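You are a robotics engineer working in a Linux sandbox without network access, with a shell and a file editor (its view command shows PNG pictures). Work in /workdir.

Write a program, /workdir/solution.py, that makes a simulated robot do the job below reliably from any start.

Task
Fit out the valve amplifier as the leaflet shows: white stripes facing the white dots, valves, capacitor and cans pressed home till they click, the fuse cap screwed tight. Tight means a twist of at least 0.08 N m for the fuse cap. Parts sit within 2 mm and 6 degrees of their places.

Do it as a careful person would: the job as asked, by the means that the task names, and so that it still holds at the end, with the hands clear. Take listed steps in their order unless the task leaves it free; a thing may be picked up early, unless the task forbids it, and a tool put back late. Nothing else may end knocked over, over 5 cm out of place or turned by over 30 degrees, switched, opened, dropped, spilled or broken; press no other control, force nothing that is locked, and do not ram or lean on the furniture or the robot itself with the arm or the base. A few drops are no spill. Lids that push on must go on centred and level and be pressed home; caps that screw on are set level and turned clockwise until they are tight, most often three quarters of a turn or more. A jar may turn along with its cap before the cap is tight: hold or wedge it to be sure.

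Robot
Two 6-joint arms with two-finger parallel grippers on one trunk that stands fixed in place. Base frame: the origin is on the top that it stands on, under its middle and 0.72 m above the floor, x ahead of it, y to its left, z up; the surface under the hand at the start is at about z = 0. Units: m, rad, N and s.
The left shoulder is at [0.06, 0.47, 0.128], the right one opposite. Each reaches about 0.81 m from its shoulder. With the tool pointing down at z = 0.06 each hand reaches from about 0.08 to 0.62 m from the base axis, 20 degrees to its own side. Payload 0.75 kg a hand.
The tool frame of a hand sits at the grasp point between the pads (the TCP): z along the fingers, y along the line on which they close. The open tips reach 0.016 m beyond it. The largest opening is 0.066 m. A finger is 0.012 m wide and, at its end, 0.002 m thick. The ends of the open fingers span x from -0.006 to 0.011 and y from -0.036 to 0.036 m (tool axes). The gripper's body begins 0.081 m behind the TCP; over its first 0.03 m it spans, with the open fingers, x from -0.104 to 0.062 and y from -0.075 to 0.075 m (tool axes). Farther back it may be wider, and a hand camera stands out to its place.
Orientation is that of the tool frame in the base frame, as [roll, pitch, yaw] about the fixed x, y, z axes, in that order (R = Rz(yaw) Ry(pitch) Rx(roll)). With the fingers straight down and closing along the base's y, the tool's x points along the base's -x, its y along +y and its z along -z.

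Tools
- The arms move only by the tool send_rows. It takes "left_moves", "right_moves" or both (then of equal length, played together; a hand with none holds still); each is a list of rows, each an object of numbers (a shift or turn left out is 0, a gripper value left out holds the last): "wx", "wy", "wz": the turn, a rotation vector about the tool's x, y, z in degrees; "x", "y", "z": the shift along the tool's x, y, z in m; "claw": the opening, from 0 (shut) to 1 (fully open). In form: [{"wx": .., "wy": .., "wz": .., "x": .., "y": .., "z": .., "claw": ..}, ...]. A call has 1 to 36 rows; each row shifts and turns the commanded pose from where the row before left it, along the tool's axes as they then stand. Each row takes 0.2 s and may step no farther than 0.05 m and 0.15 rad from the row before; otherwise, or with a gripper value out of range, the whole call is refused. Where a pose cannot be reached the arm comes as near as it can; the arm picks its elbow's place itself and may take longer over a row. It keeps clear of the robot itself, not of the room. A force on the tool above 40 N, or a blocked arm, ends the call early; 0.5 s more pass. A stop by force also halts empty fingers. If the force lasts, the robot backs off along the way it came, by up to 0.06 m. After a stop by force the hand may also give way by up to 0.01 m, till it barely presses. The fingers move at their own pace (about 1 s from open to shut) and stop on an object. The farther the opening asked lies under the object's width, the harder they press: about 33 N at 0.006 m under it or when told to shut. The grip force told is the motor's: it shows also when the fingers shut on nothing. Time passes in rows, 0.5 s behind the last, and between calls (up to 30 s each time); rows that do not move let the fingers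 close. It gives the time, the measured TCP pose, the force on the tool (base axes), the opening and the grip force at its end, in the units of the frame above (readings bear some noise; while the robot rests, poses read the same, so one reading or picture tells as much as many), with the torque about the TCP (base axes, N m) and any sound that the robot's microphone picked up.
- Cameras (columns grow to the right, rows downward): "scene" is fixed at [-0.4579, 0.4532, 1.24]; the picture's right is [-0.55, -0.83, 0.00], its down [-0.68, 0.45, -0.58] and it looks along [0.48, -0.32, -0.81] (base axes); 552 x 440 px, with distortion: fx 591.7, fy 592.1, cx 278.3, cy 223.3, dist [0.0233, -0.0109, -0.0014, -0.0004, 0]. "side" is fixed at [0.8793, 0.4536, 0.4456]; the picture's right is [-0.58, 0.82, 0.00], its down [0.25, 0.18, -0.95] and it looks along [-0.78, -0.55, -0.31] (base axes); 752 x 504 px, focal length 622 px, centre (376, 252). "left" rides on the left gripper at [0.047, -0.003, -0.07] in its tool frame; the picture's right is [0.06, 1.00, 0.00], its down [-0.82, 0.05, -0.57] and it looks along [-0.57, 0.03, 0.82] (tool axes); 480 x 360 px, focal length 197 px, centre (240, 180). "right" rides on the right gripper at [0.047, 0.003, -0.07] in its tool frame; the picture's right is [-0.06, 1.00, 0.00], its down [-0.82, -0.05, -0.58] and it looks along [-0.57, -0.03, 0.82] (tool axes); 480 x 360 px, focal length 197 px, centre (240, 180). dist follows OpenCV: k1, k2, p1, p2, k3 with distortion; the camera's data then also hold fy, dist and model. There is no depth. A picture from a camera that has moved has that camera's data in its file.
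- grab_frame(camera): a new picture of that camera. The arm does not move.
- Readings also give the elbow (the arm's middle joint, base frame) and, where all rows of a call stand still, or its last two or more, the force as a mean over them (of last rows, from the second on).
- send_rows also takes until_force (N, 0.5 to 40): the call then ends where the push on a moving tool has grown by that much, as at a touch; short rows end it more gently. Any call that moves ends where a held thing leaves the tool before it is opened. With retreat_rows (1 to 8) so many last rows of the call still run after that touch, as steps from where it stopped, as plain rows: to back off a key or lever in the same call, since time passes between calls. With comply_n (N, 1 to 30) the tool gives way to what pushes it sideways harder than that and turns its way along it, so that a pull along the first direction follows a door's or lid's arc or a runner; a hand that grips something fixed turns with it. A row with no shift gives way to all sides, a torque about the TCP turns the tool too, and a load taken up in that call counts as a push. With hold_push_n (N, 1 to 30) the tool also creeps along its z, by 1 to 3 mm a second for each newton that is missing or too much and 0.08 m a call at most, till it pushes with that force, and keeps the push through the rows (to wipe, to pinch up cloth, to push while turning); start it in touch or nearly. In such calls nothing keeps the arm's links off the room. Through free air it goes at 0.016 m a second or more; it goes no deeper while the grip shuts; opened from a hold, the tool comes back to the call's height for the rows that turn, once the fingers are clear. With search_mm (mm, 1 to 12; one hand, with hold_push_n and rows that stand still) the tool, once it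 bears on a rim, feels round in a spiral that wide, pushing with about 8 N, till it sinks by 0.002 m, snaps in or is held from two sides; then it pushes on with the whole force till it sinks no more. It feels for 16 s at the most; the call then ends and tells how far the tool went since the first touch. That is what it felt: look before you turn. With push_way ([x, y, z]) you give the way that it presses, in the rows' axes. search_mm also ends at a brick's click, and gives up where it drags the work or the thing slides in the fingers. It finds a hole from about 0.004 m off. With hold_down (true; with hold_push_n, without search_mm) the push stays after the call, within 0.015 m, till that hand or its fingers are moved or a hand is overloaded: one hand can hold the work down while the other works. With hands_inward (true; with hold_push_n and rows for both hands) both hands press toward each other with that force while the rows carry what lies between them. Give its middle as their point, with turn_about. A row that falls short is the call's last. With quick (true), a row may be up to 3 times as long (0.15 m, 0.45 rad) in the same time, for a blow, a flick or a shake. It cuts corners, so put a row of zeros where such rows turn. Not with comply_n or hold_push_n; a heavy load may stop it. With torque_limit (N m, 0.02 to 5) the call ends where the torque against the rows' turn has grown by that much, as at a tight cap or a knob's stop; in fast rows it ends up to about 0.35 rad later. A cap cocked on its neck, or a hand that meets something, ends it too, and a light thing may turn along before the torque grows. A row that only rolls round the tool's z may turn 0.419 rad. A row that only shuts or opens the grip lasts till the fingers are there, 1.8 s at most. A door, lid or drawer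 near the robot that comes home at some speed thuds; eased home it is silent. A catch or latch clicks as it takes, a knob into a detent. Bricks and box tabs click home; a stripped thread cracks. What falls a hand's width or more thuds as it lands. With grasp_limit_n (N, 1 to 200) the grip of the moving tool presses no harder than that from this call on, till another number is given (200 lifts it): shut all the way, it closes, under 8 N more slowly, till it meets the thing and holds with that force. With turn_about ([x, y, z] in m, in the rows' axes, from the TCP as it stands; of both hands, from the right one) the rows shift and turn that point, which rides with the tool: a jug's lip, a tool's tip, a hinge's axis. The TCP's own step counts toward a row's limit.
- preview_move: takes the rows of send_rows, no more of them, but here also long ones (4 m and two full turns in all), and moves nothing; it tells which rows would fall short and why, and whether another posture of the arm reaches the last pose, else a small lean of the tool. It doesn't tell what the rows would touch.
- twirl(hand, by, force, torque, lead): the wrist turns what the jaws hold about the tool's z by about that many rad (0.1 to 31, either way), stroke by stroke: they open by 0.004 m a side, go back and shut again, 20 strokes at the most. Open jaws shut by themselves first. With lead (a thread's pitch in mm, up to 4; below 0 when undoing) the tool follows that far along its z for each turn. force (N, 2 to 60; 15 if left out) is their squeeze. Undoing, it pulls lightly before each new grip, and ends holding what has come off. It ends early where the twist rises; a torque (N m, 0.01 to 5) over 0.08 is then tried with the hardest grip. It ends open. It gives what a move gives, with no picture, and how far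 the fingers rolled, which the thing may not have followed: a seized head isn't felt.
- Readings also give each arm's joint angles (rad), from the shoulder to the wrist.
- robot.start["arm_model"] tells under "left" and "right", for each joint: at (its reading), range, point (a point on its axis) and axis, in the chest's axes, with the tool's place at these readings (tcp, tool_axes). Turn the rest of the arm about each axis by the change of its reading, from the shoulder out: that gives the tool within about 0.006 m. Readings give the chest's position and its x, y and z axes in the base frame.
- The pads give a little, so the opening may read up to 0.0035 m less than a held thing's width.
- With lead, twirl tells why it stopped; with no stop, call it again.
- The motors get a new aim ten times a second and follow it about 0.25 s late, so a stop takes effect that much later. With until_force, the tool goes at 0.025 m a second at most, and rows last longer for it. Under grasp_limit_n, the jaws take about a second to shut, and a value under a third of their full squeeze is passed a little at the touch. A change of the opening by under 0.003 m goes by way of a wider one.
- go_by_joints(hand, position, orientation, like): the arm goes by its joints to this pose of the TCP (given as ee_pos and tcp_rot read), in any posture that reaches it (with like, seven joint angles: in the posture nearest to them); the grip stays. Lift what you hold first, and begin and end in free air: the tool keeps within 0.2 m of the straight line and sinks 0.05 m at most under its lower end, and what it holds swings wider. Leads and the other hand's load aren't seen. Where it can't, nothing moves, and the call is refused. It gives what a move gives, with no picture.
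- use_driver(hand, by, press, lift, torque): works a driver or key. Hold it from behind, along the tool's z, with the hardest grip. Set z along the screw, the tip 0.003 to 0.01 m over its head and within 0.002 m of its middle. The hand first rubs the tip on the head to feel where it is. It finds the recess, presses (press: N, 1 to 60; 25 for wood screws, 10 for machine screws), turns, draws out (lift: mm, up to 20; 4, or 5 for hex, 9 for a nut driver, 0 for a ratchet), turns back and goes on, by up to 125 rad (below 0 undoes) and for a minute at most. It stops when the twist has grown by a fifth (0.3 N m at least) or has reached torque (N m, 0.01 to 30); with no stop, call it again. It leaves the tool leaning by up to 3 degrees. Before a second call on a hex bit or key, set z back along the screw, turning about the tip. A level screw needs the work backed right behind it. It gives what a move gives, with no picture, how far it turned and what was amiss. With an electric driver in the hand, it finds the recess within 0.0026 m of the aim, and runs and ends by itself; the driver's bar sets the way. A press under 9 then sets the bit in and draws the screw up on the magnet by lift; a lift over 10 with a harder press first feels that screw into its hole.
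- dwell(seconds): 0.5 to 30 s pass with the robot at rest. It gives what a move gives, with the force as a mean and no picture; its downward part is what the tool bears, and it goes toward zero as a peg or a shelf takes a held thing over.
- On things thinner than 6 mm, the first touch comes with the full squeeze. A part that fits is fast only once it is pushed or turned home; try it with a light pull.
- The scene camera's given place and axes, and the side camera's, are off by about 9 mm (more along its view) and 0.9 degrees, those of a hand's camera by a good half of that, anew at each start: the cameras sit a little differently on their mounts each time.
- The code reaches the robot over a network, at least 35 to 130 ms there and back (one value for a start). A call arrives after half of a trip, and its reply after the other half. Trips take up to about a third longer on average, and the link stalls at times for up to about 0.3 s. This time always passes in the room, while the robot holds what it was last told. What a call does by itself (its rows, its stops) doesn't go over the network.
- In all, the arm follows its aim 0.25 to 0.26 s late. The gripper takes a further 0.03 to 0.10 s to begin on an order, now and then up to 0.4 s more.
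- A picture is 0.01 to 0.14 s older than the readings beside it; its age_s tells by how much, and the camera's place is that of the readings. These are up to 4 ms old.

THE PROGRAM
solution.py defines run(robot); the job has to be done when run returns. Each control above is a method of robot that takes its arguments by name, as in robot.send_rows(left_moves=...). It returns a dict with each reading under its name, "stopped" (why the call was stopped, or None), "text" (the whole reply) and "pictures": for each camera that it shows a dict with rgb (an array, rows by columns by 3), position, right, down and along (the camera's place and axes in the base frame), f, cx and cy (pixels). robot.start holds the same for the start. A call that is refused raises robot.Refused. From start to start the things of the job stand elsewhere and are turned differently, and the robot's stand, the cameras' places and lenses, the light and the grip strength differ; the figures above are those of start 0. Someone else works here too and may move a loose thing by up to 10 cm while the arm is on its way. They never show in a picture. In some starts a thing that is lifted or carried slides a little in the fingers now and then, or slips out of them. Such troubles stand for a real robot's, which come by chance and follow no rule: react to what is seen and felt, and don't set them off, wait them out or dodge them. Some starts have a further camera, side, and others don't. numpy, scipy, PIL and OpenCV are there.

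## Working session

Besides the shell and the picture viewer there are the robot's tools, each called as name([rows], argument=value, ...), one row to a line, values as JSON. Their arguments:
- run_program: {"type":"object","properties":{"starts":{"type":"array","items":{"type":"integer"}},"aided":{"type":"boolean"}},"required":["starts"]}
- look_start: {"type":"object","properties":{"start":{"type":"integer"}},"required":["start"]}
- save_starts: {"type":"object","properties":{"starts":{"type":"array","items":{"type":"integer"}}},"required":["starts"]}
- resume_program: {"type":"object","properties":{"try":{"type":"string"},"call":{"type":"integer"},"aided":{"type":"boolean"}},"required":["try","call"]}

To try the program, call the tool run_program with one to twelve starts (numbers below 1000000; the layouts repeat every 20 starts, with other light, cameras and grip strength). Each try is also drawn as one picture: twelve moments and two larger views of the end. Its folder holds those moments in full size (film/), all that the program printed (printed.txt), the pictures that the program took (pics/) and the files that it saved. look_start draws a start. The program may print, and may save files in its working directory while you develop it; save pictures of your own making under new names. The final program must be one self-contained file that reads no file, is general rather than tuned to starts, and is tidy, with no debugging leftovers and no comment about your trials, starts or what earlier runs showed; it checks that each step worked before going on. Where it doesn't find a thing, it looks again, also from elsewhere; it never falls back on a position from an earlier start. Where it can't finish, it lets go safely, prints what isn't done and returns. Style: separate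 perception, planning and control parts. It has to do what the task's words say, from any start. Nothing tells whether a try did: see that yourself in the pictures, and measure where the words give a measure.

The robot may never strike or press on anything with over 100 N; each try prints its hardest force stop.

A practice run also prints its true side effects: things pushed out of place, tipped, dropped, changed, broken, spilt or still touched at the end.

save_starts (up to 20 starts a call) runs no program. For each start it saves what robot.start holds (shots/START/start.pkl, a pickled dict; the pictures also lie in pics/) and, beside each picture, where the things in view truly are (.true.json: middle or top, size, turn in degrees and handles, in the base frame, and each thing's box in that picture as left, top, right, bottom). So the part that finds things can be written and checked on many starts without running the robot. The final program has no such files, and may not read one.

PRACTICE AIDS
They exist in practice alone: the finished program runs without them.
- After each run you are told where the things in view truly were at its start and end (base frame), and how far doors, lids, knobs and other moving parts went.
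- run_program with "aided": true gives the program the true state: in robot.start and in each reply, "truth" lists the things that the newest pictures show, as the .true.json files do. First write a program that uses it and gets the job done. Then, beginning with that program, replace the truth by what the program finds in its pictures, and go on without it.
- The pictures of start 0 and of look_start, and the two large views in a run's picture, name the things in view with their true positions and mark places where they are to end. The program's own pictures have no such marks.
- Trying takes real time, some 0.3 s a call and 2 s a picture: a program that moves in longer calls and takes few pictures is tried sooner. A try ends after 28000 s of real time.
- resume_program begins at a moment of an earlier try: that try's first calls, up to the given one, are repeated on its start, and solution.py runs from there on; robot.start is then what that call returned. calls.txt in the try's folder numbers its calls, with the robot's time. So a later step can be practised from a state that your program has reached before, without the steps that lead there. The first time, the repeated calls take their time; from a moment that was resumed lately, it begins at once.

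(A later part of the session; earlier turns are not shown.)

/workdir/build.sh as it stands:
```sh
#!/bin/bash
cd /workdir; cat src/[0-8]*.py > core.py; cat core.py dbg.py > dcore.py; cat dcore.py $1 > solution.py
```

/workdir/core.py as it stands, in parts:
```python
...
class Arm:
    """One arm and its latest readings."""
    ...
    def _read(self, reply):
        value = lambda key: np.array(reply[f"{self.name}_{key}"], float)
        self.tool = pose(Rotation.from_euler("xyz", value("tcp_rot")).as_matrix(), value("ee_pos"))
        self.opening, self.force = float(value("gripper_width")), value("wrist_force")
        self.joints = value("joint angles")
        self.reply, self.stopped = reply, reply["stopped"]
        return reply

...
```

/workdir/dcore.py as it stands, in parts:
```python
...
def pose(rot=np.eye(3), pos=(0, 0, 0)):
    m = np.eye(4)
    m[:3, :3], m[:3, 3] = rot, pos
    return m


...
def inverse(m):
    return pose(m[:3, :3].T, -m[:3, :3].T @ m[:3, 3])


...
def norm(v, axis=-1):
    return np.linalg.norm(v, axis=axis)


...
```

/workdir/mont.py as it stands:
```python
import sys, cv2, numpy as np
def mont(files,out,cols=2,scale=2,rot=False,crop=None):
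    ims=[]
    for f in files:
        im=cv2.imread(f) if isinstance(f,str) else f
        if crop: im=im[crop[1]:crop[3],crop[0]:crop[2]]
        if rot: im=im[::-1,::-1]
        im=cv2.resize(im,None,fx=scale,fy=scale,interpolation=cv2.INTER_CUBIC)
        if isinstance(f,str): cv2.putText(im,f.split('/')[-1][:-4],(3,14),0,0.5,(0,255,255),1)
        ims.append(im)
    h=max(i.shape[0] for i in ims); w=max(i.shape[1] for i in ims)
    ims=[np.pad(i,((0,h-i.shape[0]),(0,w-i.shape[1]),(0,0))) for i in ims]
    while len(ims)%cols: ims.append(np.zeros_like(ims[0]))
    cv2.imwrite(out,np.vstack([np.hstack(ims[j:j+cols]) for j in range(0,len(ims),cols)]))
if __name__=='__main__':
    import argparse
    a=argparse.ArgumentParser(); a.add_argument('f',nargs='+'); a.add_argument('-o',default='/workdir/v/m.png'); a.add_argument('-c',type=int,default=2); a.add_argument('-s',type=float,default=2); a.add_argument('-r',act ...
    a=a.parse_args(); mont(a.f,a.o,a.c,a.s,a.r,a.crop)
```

run_program(starts=[0], aided=true)

```text
start 0: the program ran to its end; ended at 501 s after 292 calls; force stops 0; side effects: none; picture: runs/008_start0/film.png
truly, at the start (base frame, m): amplifier chassis middle [0.189, -0.002, 0.058], turned -98.0 degrees; ceramic fuse middle [0.142, 0.24, 0.025], turned -90.0 degrees; rectifier valve middle [0.278, 0.32, 0.059], turned -50.0 degrees; output valve middle [0.278, 0.24, 0.056], turned -145.0 degrees; output valve middle [0.21, 0.32, 0.056], turned -65.0 degrees; smoothing capacitor middle [0.21, 0.24, 0.038], turned -90.0 degrees; fuse cap middle [0.142, 0.32, 0.022], turned -90.0 degrees; preamp valve middle [0.147, -0.245, 0.037], turned -87.0 degrees; preamp valve middle [0.212, -0.241, 0.037], turned -87.0 degrees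; preamp valve middle [0.278, -0.238, 0.037], turned -87.0 degrees; screening can middle [0.15, -0.313, 0.041], turned -87.0 degrees; screening can middle [0.216, -0.309, 0.041], turned -87.0 degrees; screening can middle [0.282, -0.306, 0.041], turned -87.0 degrees; large valve board middle [0.21, 0.28, 0.012], turned -90.0 degrees; small valve board middle [0.214, -0.275, 0.009], turned -87.0 degrees; amplifier leaflet middle [0.453, -0.352, 0.133], turned -86.0 degrees
truly, at the end (base frame, m): amplifier chassis middle [0.189, -0.002, 0.058], turned -98.0 degrees; ceramic fuse middle [0.169, 0.129, 0.072], turned -99.0 degrees; rectifier valve middle [0.236, 0.048, 0.106], turned -98.0 degrees; output valve middle [0.22, -0.063, 0.103], turned -99.0 degrees; output valve middle [0.209, 0.323, 0.056], turned -66.0 degrees; smoothing capacitor middle [0.16, 0.067, 0.085], turned -98.0 degrees; fuse cap middle [0.169, 0.128, 0.082], turned 52.0 degrees; preamp valve middle [0.151, 0.004, 0.086], turned -98.0 degrees; preamp valve middle [0.143, -0.052, 0.086], turned -98.0 degrees; preamp valve middle [0.274, -0.24, 0.037], turned -85.0 degrees; screening can middle [0.151, 0.004, 0.088], turned -99.0 degrees; screening can middle [0.143, -0.052, 0.088], turned -100.0 degrees; screening can middle [0.28, -0.308, 0.041], turned -84.0 degrees; small valve board middle [0.212, -0.28, 0.009], turned -85.0 degrees; large valve board middle [0.208, 0.283, 0.012], turned -91.0 degrees; amplifier leaflet middle [0.453, -0.352, 0.133], turned -86.0 degrees
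ot mm [-0.3 -0.2 -0.1] deg [-0.4 -0.   0. ]
  {'hold_push_n': 18} 4.5s w 30.0 F [-1.7 -6.6 18.4] None | 
  foot mm [-0.5 -0.  -1.3] deg [-0.3  0.3  0. ] [-0.56, 0.09, 0.01]
  look push 0.60 mm [0.1 0.2 0.1] deg [ 0.1  0.  -0. ] part 0.73/69 mm [0.2 0.2 1.1] deg [ 0.  -0.3  0. ]
  foot mm [-0.3 -0.  -0.2] deg [-0.3 -0.1  0.1]
  open w 38.9 F [-0.3 -0.7  1.5] None | 
  up w 38.9 F [ 0.4  2.  -3.8] None | 
  look done 0.62 mm [-0.7 -0.1 -0.4] deg [-0.1 -0.1 -0. ] part 0.72/90 mm [-0.1  0.1 -0. ] deg [-0.  0. -0.]
  truth [([0.151, 0.004, 0.088], -99.0, 0, [0.056, 0.119])]
== right can
  reach [ 1.8  0.6 -4.3]
  look over 0.81 mm [-0.6  2.7 -1.5] deg [ 0.4 -0.4 -0.1] part 0.75/91 mm [-0.  -0.1 -0. ] deg [-0. -0. -0.]
  reach [-0.8  0.9 -0.4]
  reach [-0.6 -0.5  0. ]
  look at 0.77 mm [ 1.3 -1.5  0.2] deg [-0.   0.1  0.1] part 0.66/90 mm [ 0. -0. -0.] deg [-0. -0. -0.]
  reach [ 0.2 -0.8  1.8] [1.4 0.7 2.1] [0.8 1.4 1.5]
  grip w 30.1 F [2.2 3.1 0.1] None | 
  in hand mm [-1.9  0.9  1.1] deg [ 0.2  0.1 -0.3]
  lift w 30.1 F [ 0.2  0.3 -4.3] None | 
  look lifted 0.83 mm [-0.4  1.4 -0.1] deg [ 0.  -0.  -0.1] part 0.81/70 mm [ 2.4 -0.2  0.3] deg [-0.1 -0.9 -0. ]
  carry w 30.1 F [-0.9 -8.1 -2.8] None | 
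  reach [ 0.1 -1.6 -4.5]
  look high 0.62 mm [-0.6  0.8  2.6] deg [0.  0.1 0. ] part 0.78/69 mm [-0.   1.2 -0.2] deg [1.5 0.  0. ]
  reach [-1.5 -1.5 -0.8] [-0.8 -0.6  1.2]
  look low 0.57 mm [ 0.8  0.5 -0.2] deg [ 0.  -0.  -0.1] part 0.90/69 mm [0.  0.1 0.1] deg [ 0.2 -0.   0. ]
  reach [-0.   0.7  1. ]
  foot mm [ 1.  -2.5 12.2] deg [-0.1 -0.3  0. ]
  {'hold_push_n': 14, 'search_mm': 4} 4.4s w 30.2 F [0.  0.6 0.6] stopped in row 8 (right hand): it sank and bears again, or is held from two sides; the commanded pose is now the measured one | the right tool went since the first touch: [0.0018, -0.0001, -0.0099] heard: snap stopped in row 8 (right hand): it sank and bears again, or is held from two sides; the commanded pose is now the measured one
  foot mm [-0.1 -0.1  0. ] deg [ 0.3  0.8 -0.4] [0.06, -0.03, 0.01]
  look push 0.56 mm [0.5 0.3 0.6] deg [ 0.  0. -0.] part 0.71/69 mm [0.2 0.3 0.4] deg [ 0.4 -0.3  0. ]
  foot mm [-0.4  0.  -0.1] deg [ 0.7  0.4 -0.4]
  open w 39.3 F [0.2 2.4 1.4] None | 
  up w 39.3 F [-0.3  1.  -4.2] None | heard: pop
  look done 0.62 mm [-1.5  0.5 -0.5] deg [ 0.2 -0.2 -0. ] part 0.81/86 mm [-0.1 -0.  -0. ] deg [-0. -0.  0.]
  truth [([0.151, 0.004, 0.088], -99.0, 0, [0.056, 0.119]), ([0.143, -0.052, 0.088], -100.0, 0, [0.056, 0.119])]
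```

```bash
cd /workdir; grep -v -E "reach|look (over|at|lifted|high)|lift w|carry w" runs/008_start0/printed.txt | cut -c1-330
```

```text
calib 0.9503947522502277 mm [-0.2  2.  -5.7] deg [ 0.   0.  -0.2]
chassis 0.8251438343028273
large 0.6926861768524814
calib 0.9212561310006918 mm [ 1.9 -3.  -0.1] deg [ 0.1 -0.  -0. ]
chassis 0.7613667394952066
small 0.6804252848093025
== left rectifier
  grip w 37.3 F [-1.6  0.6 -0.2] None | 
  in hand mm [1.6 0.3 1.1] deg [-0.1 -0.2 -0.2]
  look low 0.81 mm [ 0.2 -0.2 -0.4] deg [-0.1 -0.2 -0.1] part 0.85/76 mm [-0.  0.  0.] deg [ 0.  0. -0.]
  foot mm [-0.6  2.1 15. ] deg [-0.1  0.2  0.1]
  {'hold_push_n': 12, 'search_mm': 4} 2.6s w 37.3 F [-1.7  2.7 -2.4] stopped in row 8 (left hand): it sank and bears again, or is held from two sides; the commanded pose is now the measured one | the left tool went since the first touch: [0.0012, 0.0006, -0.0008] heard: snap stopped in row 8 (left hand): it sank and bears again,
  foot mm [-0.8  1.   0.6] deg [-0.2 -0.1 -0.2] [-0.11, -0.04, 0.0]
  look push 0.80 mm [-0.4 -0.3 -0.2] deg [-0.  -0.1  0. ] part 0.78/78 mm [ 0.2 -2.   0.2] deg [-2.  -0.2  0. ]
  foot mm [-0.1 -0.7  1.2] deg [-2.1 -0.2 -0.2]
  open w 47.1 F [-2.5  2.6 -1.1] None | 
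  up w 47.1 F [ 0.4 -0.8 -3.6] None | 
  look done 0.78 mm [0.4 0.9 0.5] deg [-0.1  0.1  0. ] part 0.71/58 mm [-0.1  0.3  0. ] deg [0. 0. 0.]
  truth [([0.236, 0.048, 0.106], -98.0, 0, [0.057, 0.155])]
== left output valve
  grip w 28.3 F [-0.1  1.1  0.2] None | 
  in hand mm [-0.9  2.9  1.3] deg [ 0.7 -0.2  0.4]
  look low 0.76 mm [-0.1 -0.1  0.2] deg [ 0.1 -0.  -0.1] part 0.84/56 mm [-0.   0.   0.1] deg [0. 0. 0.]
  foot mm [ 0.1 -1.3  3.2] deg [-0.4  0.2 -0.1]
  {'hold_push_n': 2} 2.2s w 28.3 F [1.  0.3 6.2] None | 
  foot mm [ 1.1 -1.   0.3] deg [-0.3 -0.  -0.1] [0.04, 0.01, -0.04]
  look push 0.75 mm [-0.1  0.   0.1] deg [ 0.1  0.  -0. ] part 0.79/55 mm [-0.   0.   0.1] deg [0. 0. 0.]
  foot mm [ 1.2 -1.   0.2] deg [-0.3 -0.  -0.1]
  open w 40.5 F [ 0.6 -1.8  1.5] None | 
  up w 40.5 F [ 0.3 -0.9 -3.4] None | 
  look done 0.73 mm [ 0.6  0.4 -0. ] deg [-0.1  0.1  0. ] part 0.70/74 mm [0.9 0.1 0. ] deg [-0. -0.  0.]
  truth [([0.182, 0.026, 0.102], -99.0, 0, [0.056, 0.147])]
== right output valve
  grip w 28.3 F [ 2.5  8.5 -0.5] None | 
  in hand mm [ 0.6  0.8 -3.4] deg [ 0.  -0.3 -0. ]
  look low 0.73 mm [ 1.4 -0.5  0.1] deg [-0.1 -0.   0.1] part 0.81/59 mm [-0.1  0.   0.1] deg [ 0.1  0.1 -0. ]
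  foot mm [ 2.5 -0.8 12.8] deg [-0.2 -0.1  0.2]
  {'hold_push_n': 12, 'search_mm': 4} 2.5s w 28.5 F [ 0.2  2.7 -1.1] stopped in row 8 (right hand): it sank and bears again, or is held from two sides; the commanded pose is now the measured one | the right tool went since the first touch: [0.0015, 0.0006, -0.0008] heard: snap stopped in row 8 (right hand): it sank and bears aga
  foot mm [-0.5  1.9  0.1] deg [0.  1.1 0.1] [-0.26, -0.07, -0.02]
  look push 0.72 mm [ 0.8  0.4 -0. ] deg [ 0.1 -0.  -0. ] part 0.81/59 mm [ 1.1 -1.7  0.4] deg [-1.5 -1.   0. ]
  foot mm [-0.2 -0.1  0.4] deg [-1.5  0.2  0.1]
  open w 40.6 F [-0.6 -3.  -1.5] None | 
  up w 40.6 F [ 1.5  1.1 -4.4] None | 
  look done 0.66 mm [-1.5  0.4 -0.3] deg [ 0.1 -0.1 -0.1] part 0.58/60 mm [-0.6  1.8  0. ] deg [-0.  0.  0.]
  truth [([0.22, -0.063, 0.103], -99.0, 0, [0.057, 0.148])]
== left capacitor
  grip w 33.6 F [ 1.1 -0.9  6.4] None | 
  in hand mm [-0.2 -0.2  1.5] deg [-0.  -0.1 -0.3]
  look low 0.66 mm [-0.1 -0.2  0.1] deg [ 0.2 -0.1 -0. ] part 0.85/87 mm [0.3 0.  0.1] deg [ 0.  -0.3  0. ]
  foot mm [-0.1 -3.4 13.6] deg [-0.   0.1 -0.1]
  {'hold_push_n': 18, 'search_mm': 4} 3.7s w 33.6 F [ 0.7 -1.9  4.3] stopped in row 8 (left hand): it sank and bears again, or is held from two sides; the commanded pose is now the measured one | the left tool went since the first touch: [0.0014, -0.0001, -0.0072] heard: snap stopped in row 8 (left hand): it sank and bears again
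  foot mm [-0.  -0.2 -0.2] deg [ 0.4 -0.6  0.2] [0.15, 0.04, -0.01]
  look push 0.65 mm [-0.6  0.  -0. ] deg [ 0.2  0.  -0. ] part 0.81/74 mm [-0.4 -0.4  0.3] deg [-0.6  0.6  0. ]
  foot mm [ 0.1 -0.5  0.2] deg [-0.5  0.   0.2]
  open w 42.6 F [ 0.6 -0.7  0.1] None | 
  up w 42.6 F [ 1.  -1.1 -5.3] None | 
  look done 0.70 mm [ 0.4  0.3 -0. ] deg [-0.2  0.   0.1] part 0.76/130 mm [ 0.1  0.  -0. ] deg [-0. -0.  0.]
  truth [([0.16, 0.067, 0.085], -98.0, 0, [0.056, 0.114])]
== left fuse
  grip w 4.7 F [ 1.  -0.6  6.6] None | 
  in hand mm [-0.8  0.1  0.9] deg [-0.2  0.1 -0.2]
  look low 0.73 mm [-0.1 -0.5  0.1] deg [ 0.1  0.  -0.1] part 0.99/6 mm [-0.  0.  0.] deg [-0.1  0.  -0. ]
  foot mm [ 1.6  0.9 21.2] deg [ 0.1  0.2 -0.1]
  {'hold_push_n': 6, 'search_mm': 4} 10.3s w 4.7 F [0.9 0.2 2.1] stopped in row 8 (left hand): it sank and bears again, or is held from two sides; the commanded pose is now the measured one | the left tool went since the first touch: [-0.0017, 0.0041, -0.0202] stopped in row 8 (left hand): it sank and bears again, or is held fro
  foot mm [-0.6 -1.2 -0.4] deg [ 0.6 -0.3  0. ] [0.09, 0.13, 0.02]
  look push 0.65 mm [-0.5 -0.7 -0. ] deg [-0.1 -0.  -0.1] part 1.00/2 mm [0.  0.2 0. ] deg [-0.2  0.   0. ]
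  foot mm [ 0.  -0.6 -0.4] deg [ 0.5 -0.3  0.1]
  open w 13.9 F [-0.2 -1.7  0.7] None | 
  up w 13.9 F [ 0.7 -0.5 -3.4] None | 
  look done 0.70 mm [0.1 0.5 0.3] deg [ 0.  -0.   0.1] part 0.72/22 mm [ 0.1 -1.2 -0. ] deg [0. 0. 0.]
  truth [([0.169, 0.128, 0.072], -99.0, 0, [0.056, 0.088])]
== left fuse cap
  grip w 23.5 F [0.2 0.8 3.6] None | 
  in hand mm [0.2 0.6 1.1] deg [-0.1 -0.2  0. ]
  look low 0.72 mm [-0.  -1.1  0.7] deg [ 0.  -0.1 -0.1] part 0.89/29 mm [ 0.1  0.1 -0.6] deg [-0.9 -0.   0. ]
  foot mm [ 0.3 -0.  11.8] deg [-0.3  0.1  0.2]
  {'hold_push_n': 4} 2.2s w 23.5 F [1.1 0.9 7.7] None | 
  foot mm [-0.1  1.   0.5] deg [-0.2  0.2  0.1] [0.08, 0.13, -0.01]
  look push 0.66 mm [-0.  -0.6  0.2] deg [-0.  -0.  -0.2] part 0.87/23 mm [ 0.  -0.  -0.6] deg [-1.6 -0.1 -0. ]
  foot mm [ 0.1  1.1 -0.3] deg [-1.8  0.1  0.3]
  {'by': 10, 'force': 15, 'torque': 0.12, 'lead': 1.5} 49.1s w 38.0 F [ 0.4 -1.6  1. ] None | fingers rolled: 10.001 strokes: 6
  foot mm [-0.4 -0.3 -2.9] deg [  0.9  -6.2 141.5] [0.15, 0.09, 0.06]
  look push 0.77 mm [0.9 0.7 0.5] deg [-0.5 -0.4  0.6]
  foot mm [-1.2 -0.2 -2.8] deg [  1.5  -6.6 140.9]
  open w 32.8 F [ 0.7 -1.6  0.8] None | 
  up w 32.8 F [ 0.1 -0.4 -4.5] None | 
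  look done 0.77 mm [ 0.   0.4 -0.5] deg [-0.1  0.1 -0. ] part 0.58/42 mm [-0.3 -0.4 -0. ] deg [ 0. -0.  0.]
  truth [([0.169, 0.128, 0.082], 52.0, 0, [0.069, 0.095])]
== right preamp valve
  grip w 19.5 F [-0.6 -1.5 -0.2] None | 
  in hand mm [-1.2  0.5  1.2] deg [-0.1  0.3 -0. ]
  look low 0.62 mm [ 1.3 -0.2 -0.6] deg [-0.3  0.   0.1] part 0.76/24 mm [-0.  -0.3  0.3] deg [-0.2 -0.1 -0. ]
  foot mm [-1.9 -0.9  6.5] deg [-0.  -0.3  0.3]
  {'hold_push_n': 12, 'search_mm': 4} 2.4s w 19.5 F [-1.2 -1.2 -0.6] stopped in row 8 (right hand): it sank and bears again, or is held from two sides; the commanded pose is now the measured one | the right tool went since the first touch: [0.0001, -0.0008, -0.0009] heard: snap stopped in row 8 (right hand): it sank and bears ag
  foot mm [-0.1 -0.7  1.2] deg [-0.1  0.4  0.2] [0.28, -0.05, 0.02]
  look push 0.63 mm [ 0.4 -0.1  0.3] deg [-0.   0.  -0.1] part 0.79/24 mm [ 0.1 -0.4 -0.2] deg [-0.7 -0.2 -0. ]
  foot mm [-0.4 -1.   0.7] deg [-0.8  0.2  0.3]
  open w 28.4 F [-0.2 -0.3  0.1] None | 
  up w 28.4 F [-0.3  2.1 -3.6] None | 
  look done 0.65 mm [-1.5 -0.1 -0.1] deg [-0.1  0.   0. ] part 0.72/57 mm [-0.2  0.3 -0. ] deg [-0. -0.  0.]
  truth [([0.151, 0.004, 0.086], -98.0, 0, [0.059, 0.112])]
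== right preamp valve
  grip w 19.6 F [-0.6 -1.1  2.5] None | 
  in hand mm [0.6 0.  1.2] deg [ 0.1 -0.4 -0.6]
  look low 0.57 mm [ 1.3 -0.   0.2] deg [-0.  -0.1 -0.1] part 0.76/22 mm [-0.  -0.3  0.1] deg [-0.3  0.1 -0. ]
  foot mm [-0.1  2.7  9.6] deg [-0.3  0.  -0.1]
  {'hold_push_n': 12, 'search_mm': 4} 2.4s w 19.6 F [0.8 1.2 0.1] stopped in row 8 (right hand): it sank and bears again, or is held from two sides; the commanded pose is now the measured one | the right tool went since the first touch: [-0.0003, -0.0003, -0.0008] heard: snap stopped in row 8 (right hand): it sank and bears agai
  foot mm [ 0.2 -0.4  0.9] deg [-0.4  0.3  0.2] [-0.05, 0.02, 0.03]
  look push 0.56 mm [0.5 0.1 0.1] deg [0. 0. 0.] part 0.83/22 mm [ 0.1 -0.4 -0.3] deg [-0.7 -0.   0. ]
  foot mm [-0.2 -0.8  0.5] deg [-1.1  0.2  0.2]
  open w 28.6 F [0.  1.7 0.5] None | 
  up w 28.6 F [ 0.3  0.7 -3.8] None | 
  look done 0.60 mm [-1.4  0.4 -0.4] deg [ 0.1 -0.   0.1] part 0.68/50 mm [-0.1  0.4 -0. ] deg [-0. -0.  0.]
  truth [([0.151, 0.004, 0.086], -98.0, 0, [0.059, 0.112]), ([0.143, -0.052, 0.086], -98.0, 0, [0.059, 0.112])]
== right can
  grip w 30.1 F [0.9 0.1 4.8] None | 
  in hand mm [-0.4  0.6  1.1] deg [ 0.1  0.3 -0. ]
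  look low 0.60 mm [ 1.   0.1 -0. ] deg [-0.1  0.2  0. ] part 0.80/70 mm [-0.  -0.1  0.2] deg [ 0.  -0.1 -0. ]
  foot mm [-0.7 -0.7 13.3] deg [0.  0.  0.1]
  {'hold_push_n': 6, 'search_mm': 4} 2.7s w 30.1 F [-0.2 -1.4 -1. ] stopped in row 8 (right hand): it sank and bears again, or is held from two sides; the commanded pose is now the measured one | the right tool went since the first touch: [0.0005, -0.0004, -0.0069] heard: snap stopped in row 8 (right hand): it sank and bears aga
  foot mm [0.5 0.2 0. ] deg [0.  0.  0.1] [0.37, -0.06, 0.03]
  look push 0.60 mm [0.8 0.2 0.1] deg [-0.  -0.1  0.1] part 0.75/70 mm [ 0.2 -0.   0.1] deg [-0.3 -0.2  0. ]
  foot mm [-0.1 -0.1 -0. ] deg [-0.3 -0.1  0. ]
  {'hold_push_n': 10} 4.5s w 30.1 F [-1.4 -4.9 10.4] None | 
  foot mm [-0.4 -0.1 -0.1] deg [-0.3  0.2  0. ] [-0.23, 0.0, 0.05]
  look push 0.61 mm [-0.   0.  -0.1] deg [-0.  0. -0.] part 0.73/70 mm [ 0.1 -0.1  0.1] deg [-0.1 -0.2 -0. ]
  foot mm [-0.3 -0.3  0. ] deg [-0.4 -0.   0. ]
  {'hold_push_n': 14} 4.4s w 30.1 F [-0.6 -5.4 15.2] None | 
  foot mm [-0.4 -0.4 -0.1] deg [-0.5  0.2  0. ] [-0.47, 0.05, -0.01]
  look push 0.60 mm [-0.1 -0.3 -0. ] deg [-0.1 -0.   0. ] part 0.75/70 mm [ 0.1 -0.   0.1] deg [-0.  -0.2 -0. ]
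  foot mm [-0.3 -0.2 -0.1] deg [-0.4 -0.   0. ]
  {'hold_push_n': 18} 4.5s w 30.0 F [-1.7 -6.6 18.4] None | 
  foot mm [-0.5 -0.  -1.3] deg [-0.3  0.3  0. ] [-0.56, 0.09, 0.01]
  look push 0.60 mm [0.1 0.2 0.1] deg [ 0.1  0.  -0. ] part 0.73/69 mm [0.2 0.2 1.1] deg [ 0.  -0.3  0. ]
  foot mm [-0.3 -0.  -0.2] deg [-0.3 -0.1  0.1]
  open w 38.9 F [-0.3 -0.7  1.5] None | 
  up w 38.9 F [ 0.4  2.  -3.8] None | 
  look done 0.62 mm [-0.7 -0.1 -0.4] deg [-0.1 -0.1 -0. ] part 0.72/90 mm [-0.1  0.1 -0. ] deg [-0.  0. -0.]
  truth [([0.151, 0.004, 0.088], -99.0, 0, [0.056, 0.119])]
== right can
  grip w 30.1 F [2.2 3.1 0.1] None | 
  in hand mm [-1.9  0.9  1.1] deg [ 0.2  0.1 -0.3]
  look low 0.57 mm [ 0.8  0.5 -0.2] deg [ 0.  -0.  -0.1] part 0.90/69 mm [0.  0.1 0.1] deg [ 0.2 -0.   0. ]
  foot mm [ 1.  -2.5 12.2] deg [-0.1 -0.3  0. ]
  {'hold_push_n': 14, 'search_mm': 4} 4.4s w 30.2 F [0.  0.6 0.6] stopped in row 8 (right hand): it sank and bears again, or is held from two sides; the commanded pose is now the measured one | the right tool went since the first touch: [0.0018, -0.0001, -0.0099] heard: snap stopped in row 8 (right hand): it sank and bears again
  foot mm [-0.1 -0.1  0. ] deg [ 0.3  0.8 -0.4] [0.06, -0.03, 0.01]
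  look push 0.56 mm [0.5 0.3 0.6] deg [ 0.  0. -0.] part 0.71/69 mm [0.2 0.3 0.4] deg [ 0.4 -0.3  0. ]
  foot mm [-0.4  0.  -0.1] deg [ 0.7  0.4 -0.4]
  open w 39.3 F [0.2 2.4 1.4] None | 
  up w 39.3 F [-0.3  1.  -4.2] None | heard: pop
  look done 0.62 mm [-1.5  0.5 -0.5] deg [ 0.2 -0.2 -0. ] part 0.81/86 mm [-0.1 -0.  -0. ] deg [-0. -0.  0.]
  truth [([0.151, 0.004, 0.088], -99.0, 0, [0.056, 0.119]), ([0.143, -0.052, 0.088], -100.0, 0, [0.056, 0.119])]
```

```bash
cd /workdir; grep -n -B3 -A3 twirl runs/008_start0/calls.txt | cut -c1-200; tail -8 runs/008_start0/calls.txt | cut -c1-200; cd runs/008_start0; ls o0*.jpg | sed -n '38,45p;68,80p' | tr '\n' ' '; python3 ../../mont.py o041_low.jpg o042_push.jpg o043_push.jpg o044_done.jpg $(ls o0*.jpg | tail -2) --crop 180 80 780 640 -c 3 -s 1 -o ../../v/a.png
```

```text
171-171 258.5 s send_rows
172-172 260.7 s send_rows
173-173 260.8 s grab_frame
174:174 309.8 s twirl
175-175 309.8 s grab_frame
176-176 312.3 s send_rows
177-177 313.7 s send_rows
285 483.5 s grab_frame
286 486.7 s send_rows
287 491.1 s send_rows
288 491.2 s grab_frame
289 494.5 s send_rows
290 495.9 s send_rows
291 496.0 s grab_frame
292 501.3 s send_rows
o038_lifted.jpg o039_high.jpg o040_low.jpg o041_push.jpg o042_push.jpg o043_done.jpg o044_over.jpg o045_at.jpg o068_over.jpg o069_at.jpg o070_lifted.jpg o071_high.jpg o072_low.jpg o073_push.jpg o074_done.jpg [ WARN:0@0.060] global loadsave.cpp:275 findDecoder imread_('o041_low.jpg'): can't open/read file: check file path/integrity
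Traceback (most recent call last):
  File "/workdir/runs/008_start0/../../mont.py", line 18, in <module>
    a=a.parse_args(); mont(a.f,a.o,a.c,a.s,a.r,a.crop)
                      ~~~~^^^^^^^^^^^^^^^^^^^^^^^^^^^^
  File "/workdir/runs/008_start0/../../mont.py", line 6, in mont
    if crop: im=im[crop[1]:crop[3],crop[0]:crop[2]]
                ~~^^^^^^^^^^^^^^^^^^^^^^^^^^^^^^^^^
TypeError: 'NoneType' object is not subscriptable
```

View /workdir/v/a.png

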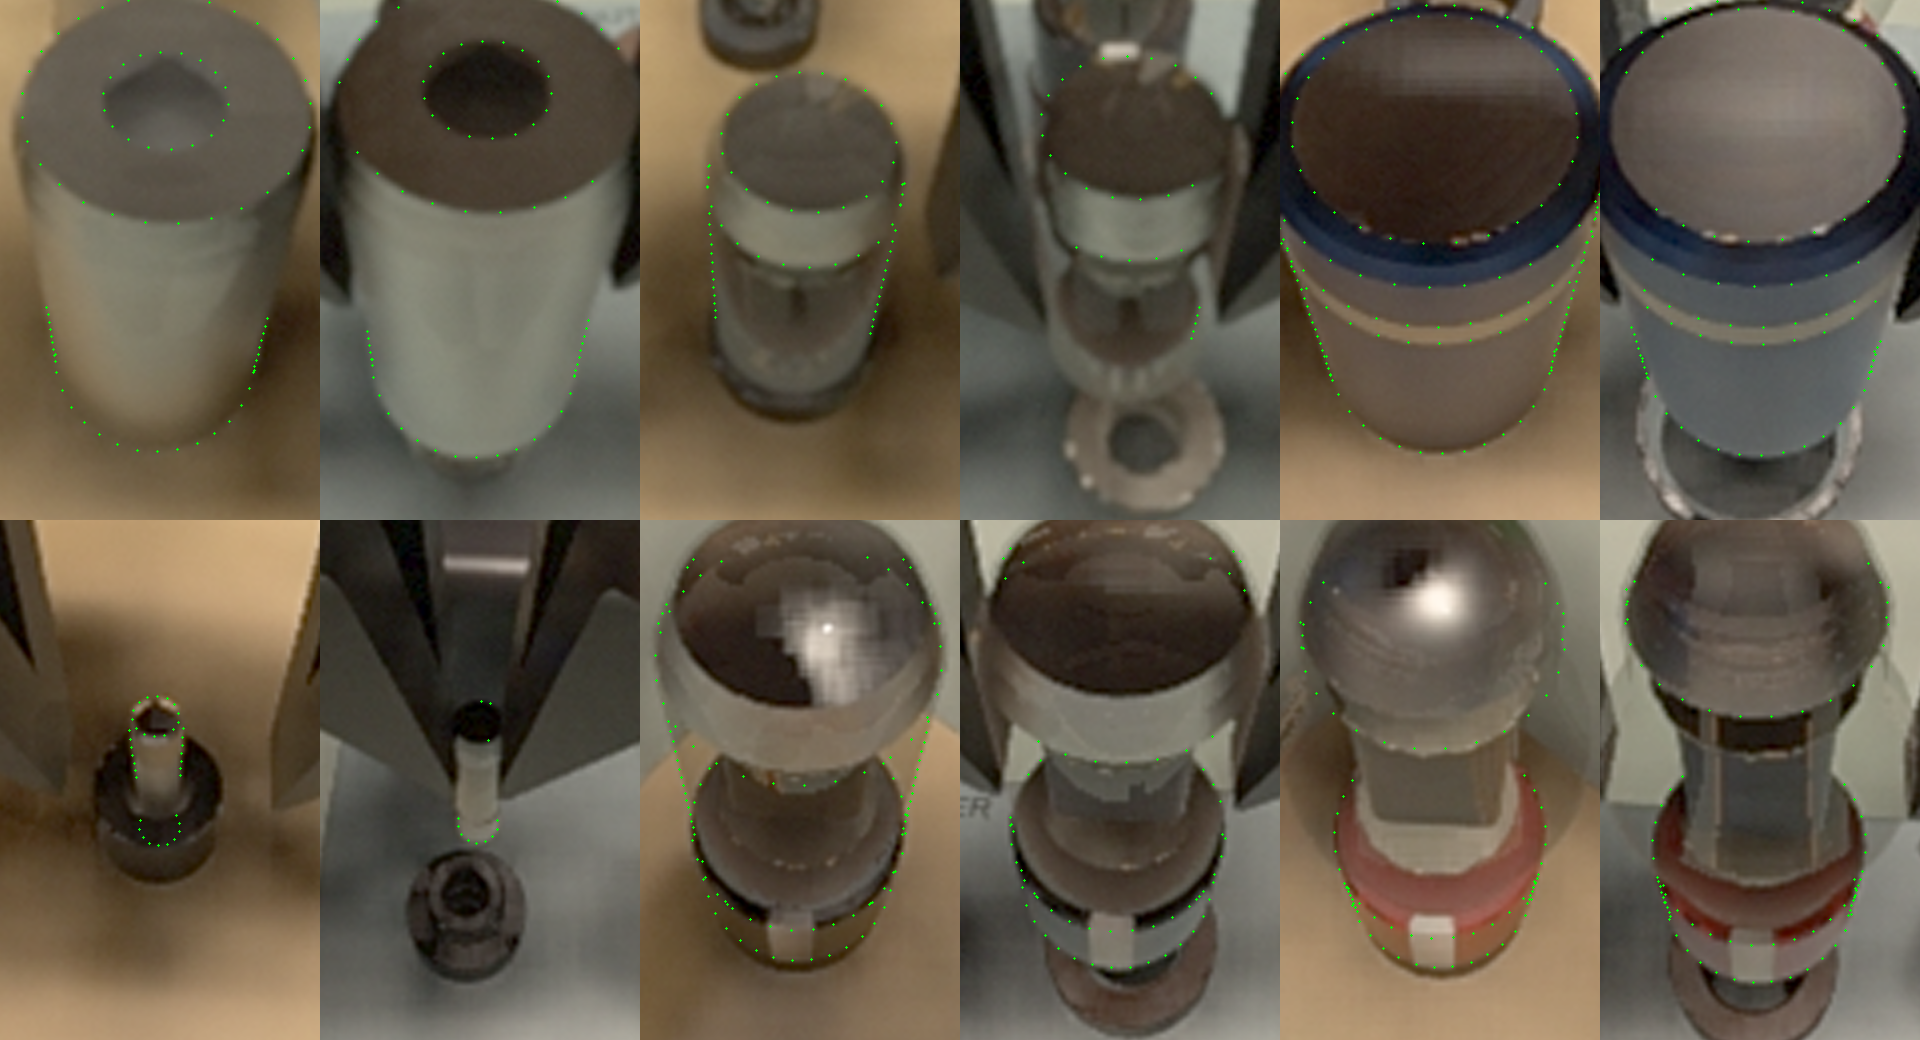

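```bash
cd /workdir/runs/008_start0; python3 ../../mont.py o040_low.jpg o041_push.jpg o042_push.jpg o043_done.jpg o073_push.jpg o074_done.jpg --crop 180 80 780 640 -c 3 -s 1 -o ../../v/a.png; cd /workdir; cat > exp5.py <<'E'
def run(robot):
    arm=Arm(robot,'left')
    def tell(tag):
        r=arm.reply; tr=robot.grab_frame(camera='left').get('truth',[])
        print(tag,'t %.0f w %.1f'%(r['clock'],arm.opening*1e3),r['left_ee_pos'],'j6',arm.joints[6],'F',arm.force,'T',r['left_torque'],'g',r['left_grip_force'],'|',' '.join(l for l in r['text'].split('\n') if not l.startswith(('left_','right_','chest','clock'))and 'joints allow' not in l),[(t['centre'],t['yaw'],t['tilt'],t['foot_top_z']) for t in tr if 'fuse cap' in t['name']])
    tell('start')
    for k in range(8):
        arm._read(robot.twirl(hand='left',by=2.5,force=15,torque=0.12,lead=1.5)); tell('twirl')
E
./build.sh exp5.py
```

```text
(no output)
```

View /workdir/v/a.png

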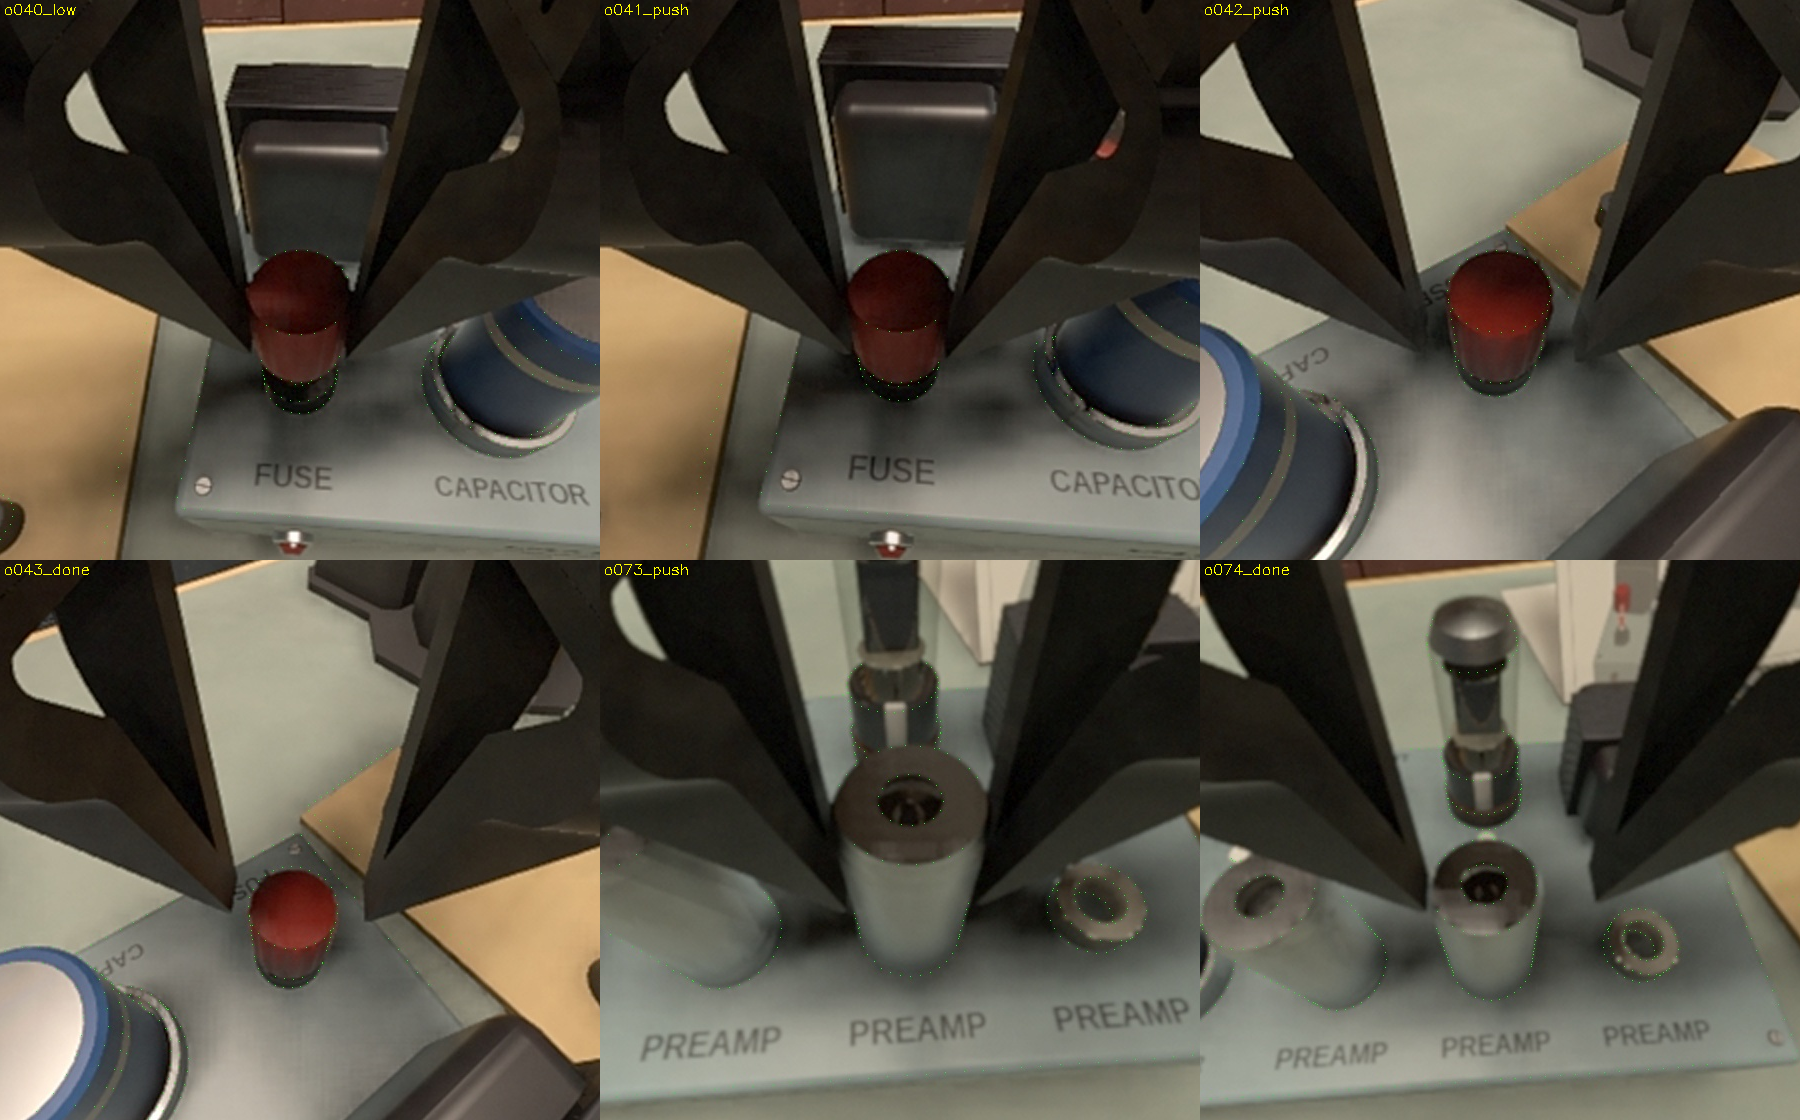

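resume_program(try="008_start0", call=172, aided=true)

```text
start 0: the program ran to its end; ended at 438 s after 17 calls; force stops 0; side effects: none; picture: runs/009_start0/film.png
truly, at the start (base frame, m): amplifier chassis middle [0.189, -0.002, 0.058], turned -98.0 degrees; ceramic fuse middle [0.142, 0.24, 0.025], turned -90.0 degrees; rectifier valve middle [0.278, 0.32, 0.059], turned -50.0 degrees; output valve middle [0.278, 0.24, 0.056], turned -145.0 degrees; output valve middle [0.21, 0.32, 0.056], turned -65.0 degrees; smoothing capacitor middle [0.21, 0.24, 0.038], turned -90.0 degrees; fuse cap middle [0.142, 0.32, 0.022], turned -90.0 degrees; preamp valve middle [0.147, -0.245, 0.037], turned -87.0 degrees; preamp valve middle [0.212, -0.241, 0.037], turned -87.0 degrees; preamp valve middle [0.278, -0.238, 0.037], turned -87.0 degrees; screening can middle [0.15, -0.313, 0.041], turned -87.0 degrees; screening can middle [0.216, -0.309, 0.041], turned -87.0 degrees; screening can middle [0.282, -0.306, 0.041], turned -87.0 degrees; large valve board middle [0.21, 0.28, 0.012], turned -90.0 degrees; small valve board middle [0.214, -0.275, 0.009], turned -87.0 degrees; amplifier leaflet middle [0.453, -0.352, 0.133], turned -86.0 degrees
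truly, at the end (base frame, m): amplifier chassis middle [0.189, -0.002, 0.058], turned -98.0 degrees; ceramic fuse middle [0.169, 0.129, 0.072], turned -133.0 degrees; rectifier valve middle [0.236, 0.048, 0.106], turned -99.0 degrees; output valve middle [0.22, -0.063, 0.103], turned -98.0 degrees; output valve middle [0.209, 0.323, 0.056], turned -66.0 degrees; smoothing capacitor middle [0.163, 0.064, 0.087], turned -98.0 degrees; fuse cap middle [0.169, 0.128, 0.081], turned -153.0 degrees; preamp valve middle [0.147, -0.245, 0.037], turned -87.0 degrees; preamp valve middle [0.212, -0.241, 0.037], turned -87.0 degrees; preamp valve middle [0.278, -0.238, 0.037], turned -87.0 degrees; screening can middle [0.15, -0.313, 0.041], turned -87.0 degrees; screening can middle [0.216, -0.309, 0.041], turned -87.0 degrees; screening can middle [0.282, -0.306, 0.041], turned -87.0 degrees; large valve board middle [0.208, 0.283, 0.012], turned -91.0 degrees; small valve board middle [0.214, -0.275, 0.009], turned -87.0 degrees; amplifier leaflet middle [0.453, -0.352, 0.133], turned -86.0 degrees
start t 257 w 22.1 [0.1593, 0.1204, 0.105] j6 1.18 F [ 0.5 -0.3  7.9] T [0.05, 0.12, -0.01] g 33.2 |  [([0.171, 0.127, 0.089], -98.0, 2, [0.076, 0.103])]
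twirl t 266 w 35.1 [0.1604, 0.1217, 0.1026] j6 -1.311 F [-0.6  0.2  1.8] T [-0.01, -0.05, -0.01] g 0.1 | fingers rolled: 2.496 strokes: 2 [([0.165, 0.129, 0.084], 119.0, 21, [0.065, 0.102])]
twirl t 288 w 58.2 [0.1628, 0.1202, 0.1021] j6 -2.512 F [ 1.5 -4.6  0.9] T [0.13, -0.01, -0.02] g 0.0 | fingers rolled: 2.496 strokes: 2 [([0.169, 0.128, 0.083], -15.0, 0, [0.07, 0.096])]
twirl t 320 w 37.9 [0.164, 0.1208, 0.1022] j6 -1.852 F [ 0.2 -0.8  1.9] T [0.17, 0.11, 0.06] g 0.0 | fingers rolled: 2.496 strokes: 3 [([0.169, 0.128, 0.083], -162.0, 0, [0.07, 0.096])]
twirl t 336 w 37.9 [0.1637, 0.121, 0.101] j6 -2.236 F [ 0.9 -1.9 -0.1] T [-0.19, -0.08, 0.01] g 0.0 | fingers rolled: 2.496 strokes: 2 [([0.169, 0.128, 0.082], 55.0, 0, [0.069, 0.095])]
twirl t 360 w 37.9 [0.1635, 0.1212, 0.1008] j6 -1.569 F [ 0.3 -1.4 -0.6] T [-0.21, -0.08, 0.0] g 0.1 | fingers rolled: 2.496 strokes: 3 [([0.169, 0.128, 0.082], -87.0, 0, [0.069, 0.095])]
twirl t 377 w 38.0 [0.1644, 0.1207, 0.1004] j6 -1.948 F [-1.1  4.  -0.3] T [-0.17, -0.06, 0.02] g 0.2 | fingers rolled: 2.496 strokes: 2 [([0.169, 0.128, 0.081], 131.0, 0, [0.068, 0.094])]
twirl t 401 w 37.5 [0.1638, 0.1206, 0.0989] j6 -2.349 F [-0.5  1.6 -0.8] T [-0.18, -0.05, -0.03] g 0.1 | fingers rolled: 2.496 strokes: 3 [([0.169, 0.128, 0.081], -14.0, 0, [0.068, 0.094])]
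twirl t 437 w 66.1 [0.1643, 0.1202, 0.108] j6 -1.653 F [-0.8  5.9 -1.1] T [-0.17, -0.07, -0.02] g 0.0 | stopped: the force on the tool changed by as much as was asked; the commanded pose is now the measured one fingers rolled: 2.461 strokes: 2 [([0.169, 0.128, 0.081], -153.0, 0, [0.068, 0.094])]
```

```bash
cd /workdir; cat > d1.py <<'E'
from dcore import *
for r in ('007_start0','008_start0'):
    s,LOG=pickle.load(open(f'runs/{r}/log.pkl','rb'))
    T=lambda l: pose(Rotation.from_euler('xyz',l['r'][l['h']+'_tcp_rot']).as_matrix(),l['r'][l['h']+'_ee_pos'])
    for a,b in zip(LOG,LOG[1:]):
        if b['tag']=='done' and b['kind']!='fuse cap' or (a['tag'],b['tag'])==('gripped','lifted'):
            A,B=T(a),T(b); rad=A[:3,3]-[.06,.47 if a['h']=='left' else -.47,0]; rad[2]=0; d=norm(rad); rad/=d; tan=np.cross([0,0,1],rad)
            up=-A[:3,2]; dr=B[:3,3]-A[:3,3]; dr=dr-up*(dr@up)
            At,Bt=inverse(a['track'])@A,inverse(b['track'])@B; dt=a['track'][:3,:3]@((Bt[:3,3]-At[:3,3])*[1,1,0])
            print(a['h'],a['kind'].ljust(13),a['tag'].ljust(8),'dist %.2f'%d,'read rad %.1f tan %.1f'%(dr@rad*1e3,dr@tan*1e3),' true rad %.1f tan %.1f'%(dt@rad*1e3,dt@tan*1e3),'up %.0f'%((Bt[2,3]-At[2,3])*1e3),'F',a['r'][a['h']+'_wrist_force'])
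E
./build.sh /dev/null; python3 d1.py
```

```text
left rectifier     gripped  dist 0.27 read rad 0.2 tan 0.1  true rad -0.2 tan 0.0 up 25 F [-3.1, 2.5, 0.1]
left rectifier     push25   dist 0.46 read rad -1.0 tan 1.5  true rad -2.5 tan 0.0 up 26 F [-4.7, 9.2, 26.2]
left output valve  gripped  dist 0.32 read rad -4.5 tan 0.4  true rad -2.6 tan -0.2 up 22 F [0.8, -1.6, 5.0]
left output valve  push25   dist 0.51 read rad -0.1 tan -0.1  true rad -2.0 tan -0.9 up 22 F [-2.8, 9.5, 25.9]
left capacitor     gripped  dist 0.28 read rad -5.1 tan 0.1  true rad -5.3 tan -0.2 up 23 F [1.3, -2.9, 4.9]
left capacitor     push25   dist 0.42 read rad -1.9 tan 0.3  true rad -2.4 tan 0.2 up 18 F [-2.4, 10.6, 26.4]
left fuse          gripped  dist 0.25 read rad -1.4 tan 0.2  true rad -2.0 tan -0.2 up 29 F [0.2, -2.0, -0.3]
left fuse          push25   dist 0.37 read rad -0.9 tan -1.6  true rad -0.8 tan -1.8 up 7 F [-3.1, 10.8, 25.6]
right preamp valve  gripped  dist 0.25 read rad -6.3 tan 2.5  true rad -3.2 tan 2.3 up 26 F [-0.4, 0.2, -0.8]
right preamp valve  push25   dist 0.49 read rad -1.2 tan -0.0  true rad -2.1 tan -0.4 up 13 F [-2.8, -8.5, 25.8]
right can           gripped  dist 0.18 read rad -2.5 tan 0.2  true rad -3.7 tan 0.7 up 26 F [0.8, 1.4, 6.7]
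right can           push25   dist 0.49 read rad -2.0 tan 0.4  true rad -3.1 tan 0.9 up 14 F [-1.0, -8.6, 20.0]
left rectifier     push     dist 0.46 read rad 0.7 tan 0.3  true rad -0.5 tan -2.4 up 45 F [-1.7, 2.7, -2.4]
left output valve  push     dist 0.47 read rad -0.3 tan 0.3  true rad -1.3 tan 0.0 up 35 F [1.0, 0.3, 6.2]
right output valve  push     dist 0.44 read rad -1.3 tan 1.6  true rad -3.8 tan 2.1 up 41 F [0.2, 2.7, -1.1]
left capacitor     push     dist 0.42 read rad -1.6 tan 0.3  true rad -2.6 tan -0.2 up 35 F [0.7, -1.9, 4.3]
left fuse          push     dist 0.36 read rad -1.5 tan -0.2  true rad -1.7 tan -0.3 up 18 F [0.9, 0.2, 2.1]
right preamp valve  push     dist 0.49 read rad -1.2 tan -0.3  true rad -2.5 tan 0.1 up 34 F [-1.2, -1.2, -0.6]
right preamp valve  push     dist 0.43 read rad -2.5 tan -0.3  true rad -4.3 tan 0.1 up 35 F [0.8, 1.2, 0.1]
right can           push     dist 0.49 read rad -1.2 tan 0.0  true rad -2.3 tan 0.1 up 16 F [-1.7, -6.6, 18.4]
right can           push     dist 0.43 read rad -3.2 tan 1.0  true rad -6.1 tan 0.0 up 34 F [0.0, 0.6, 0.6]
```

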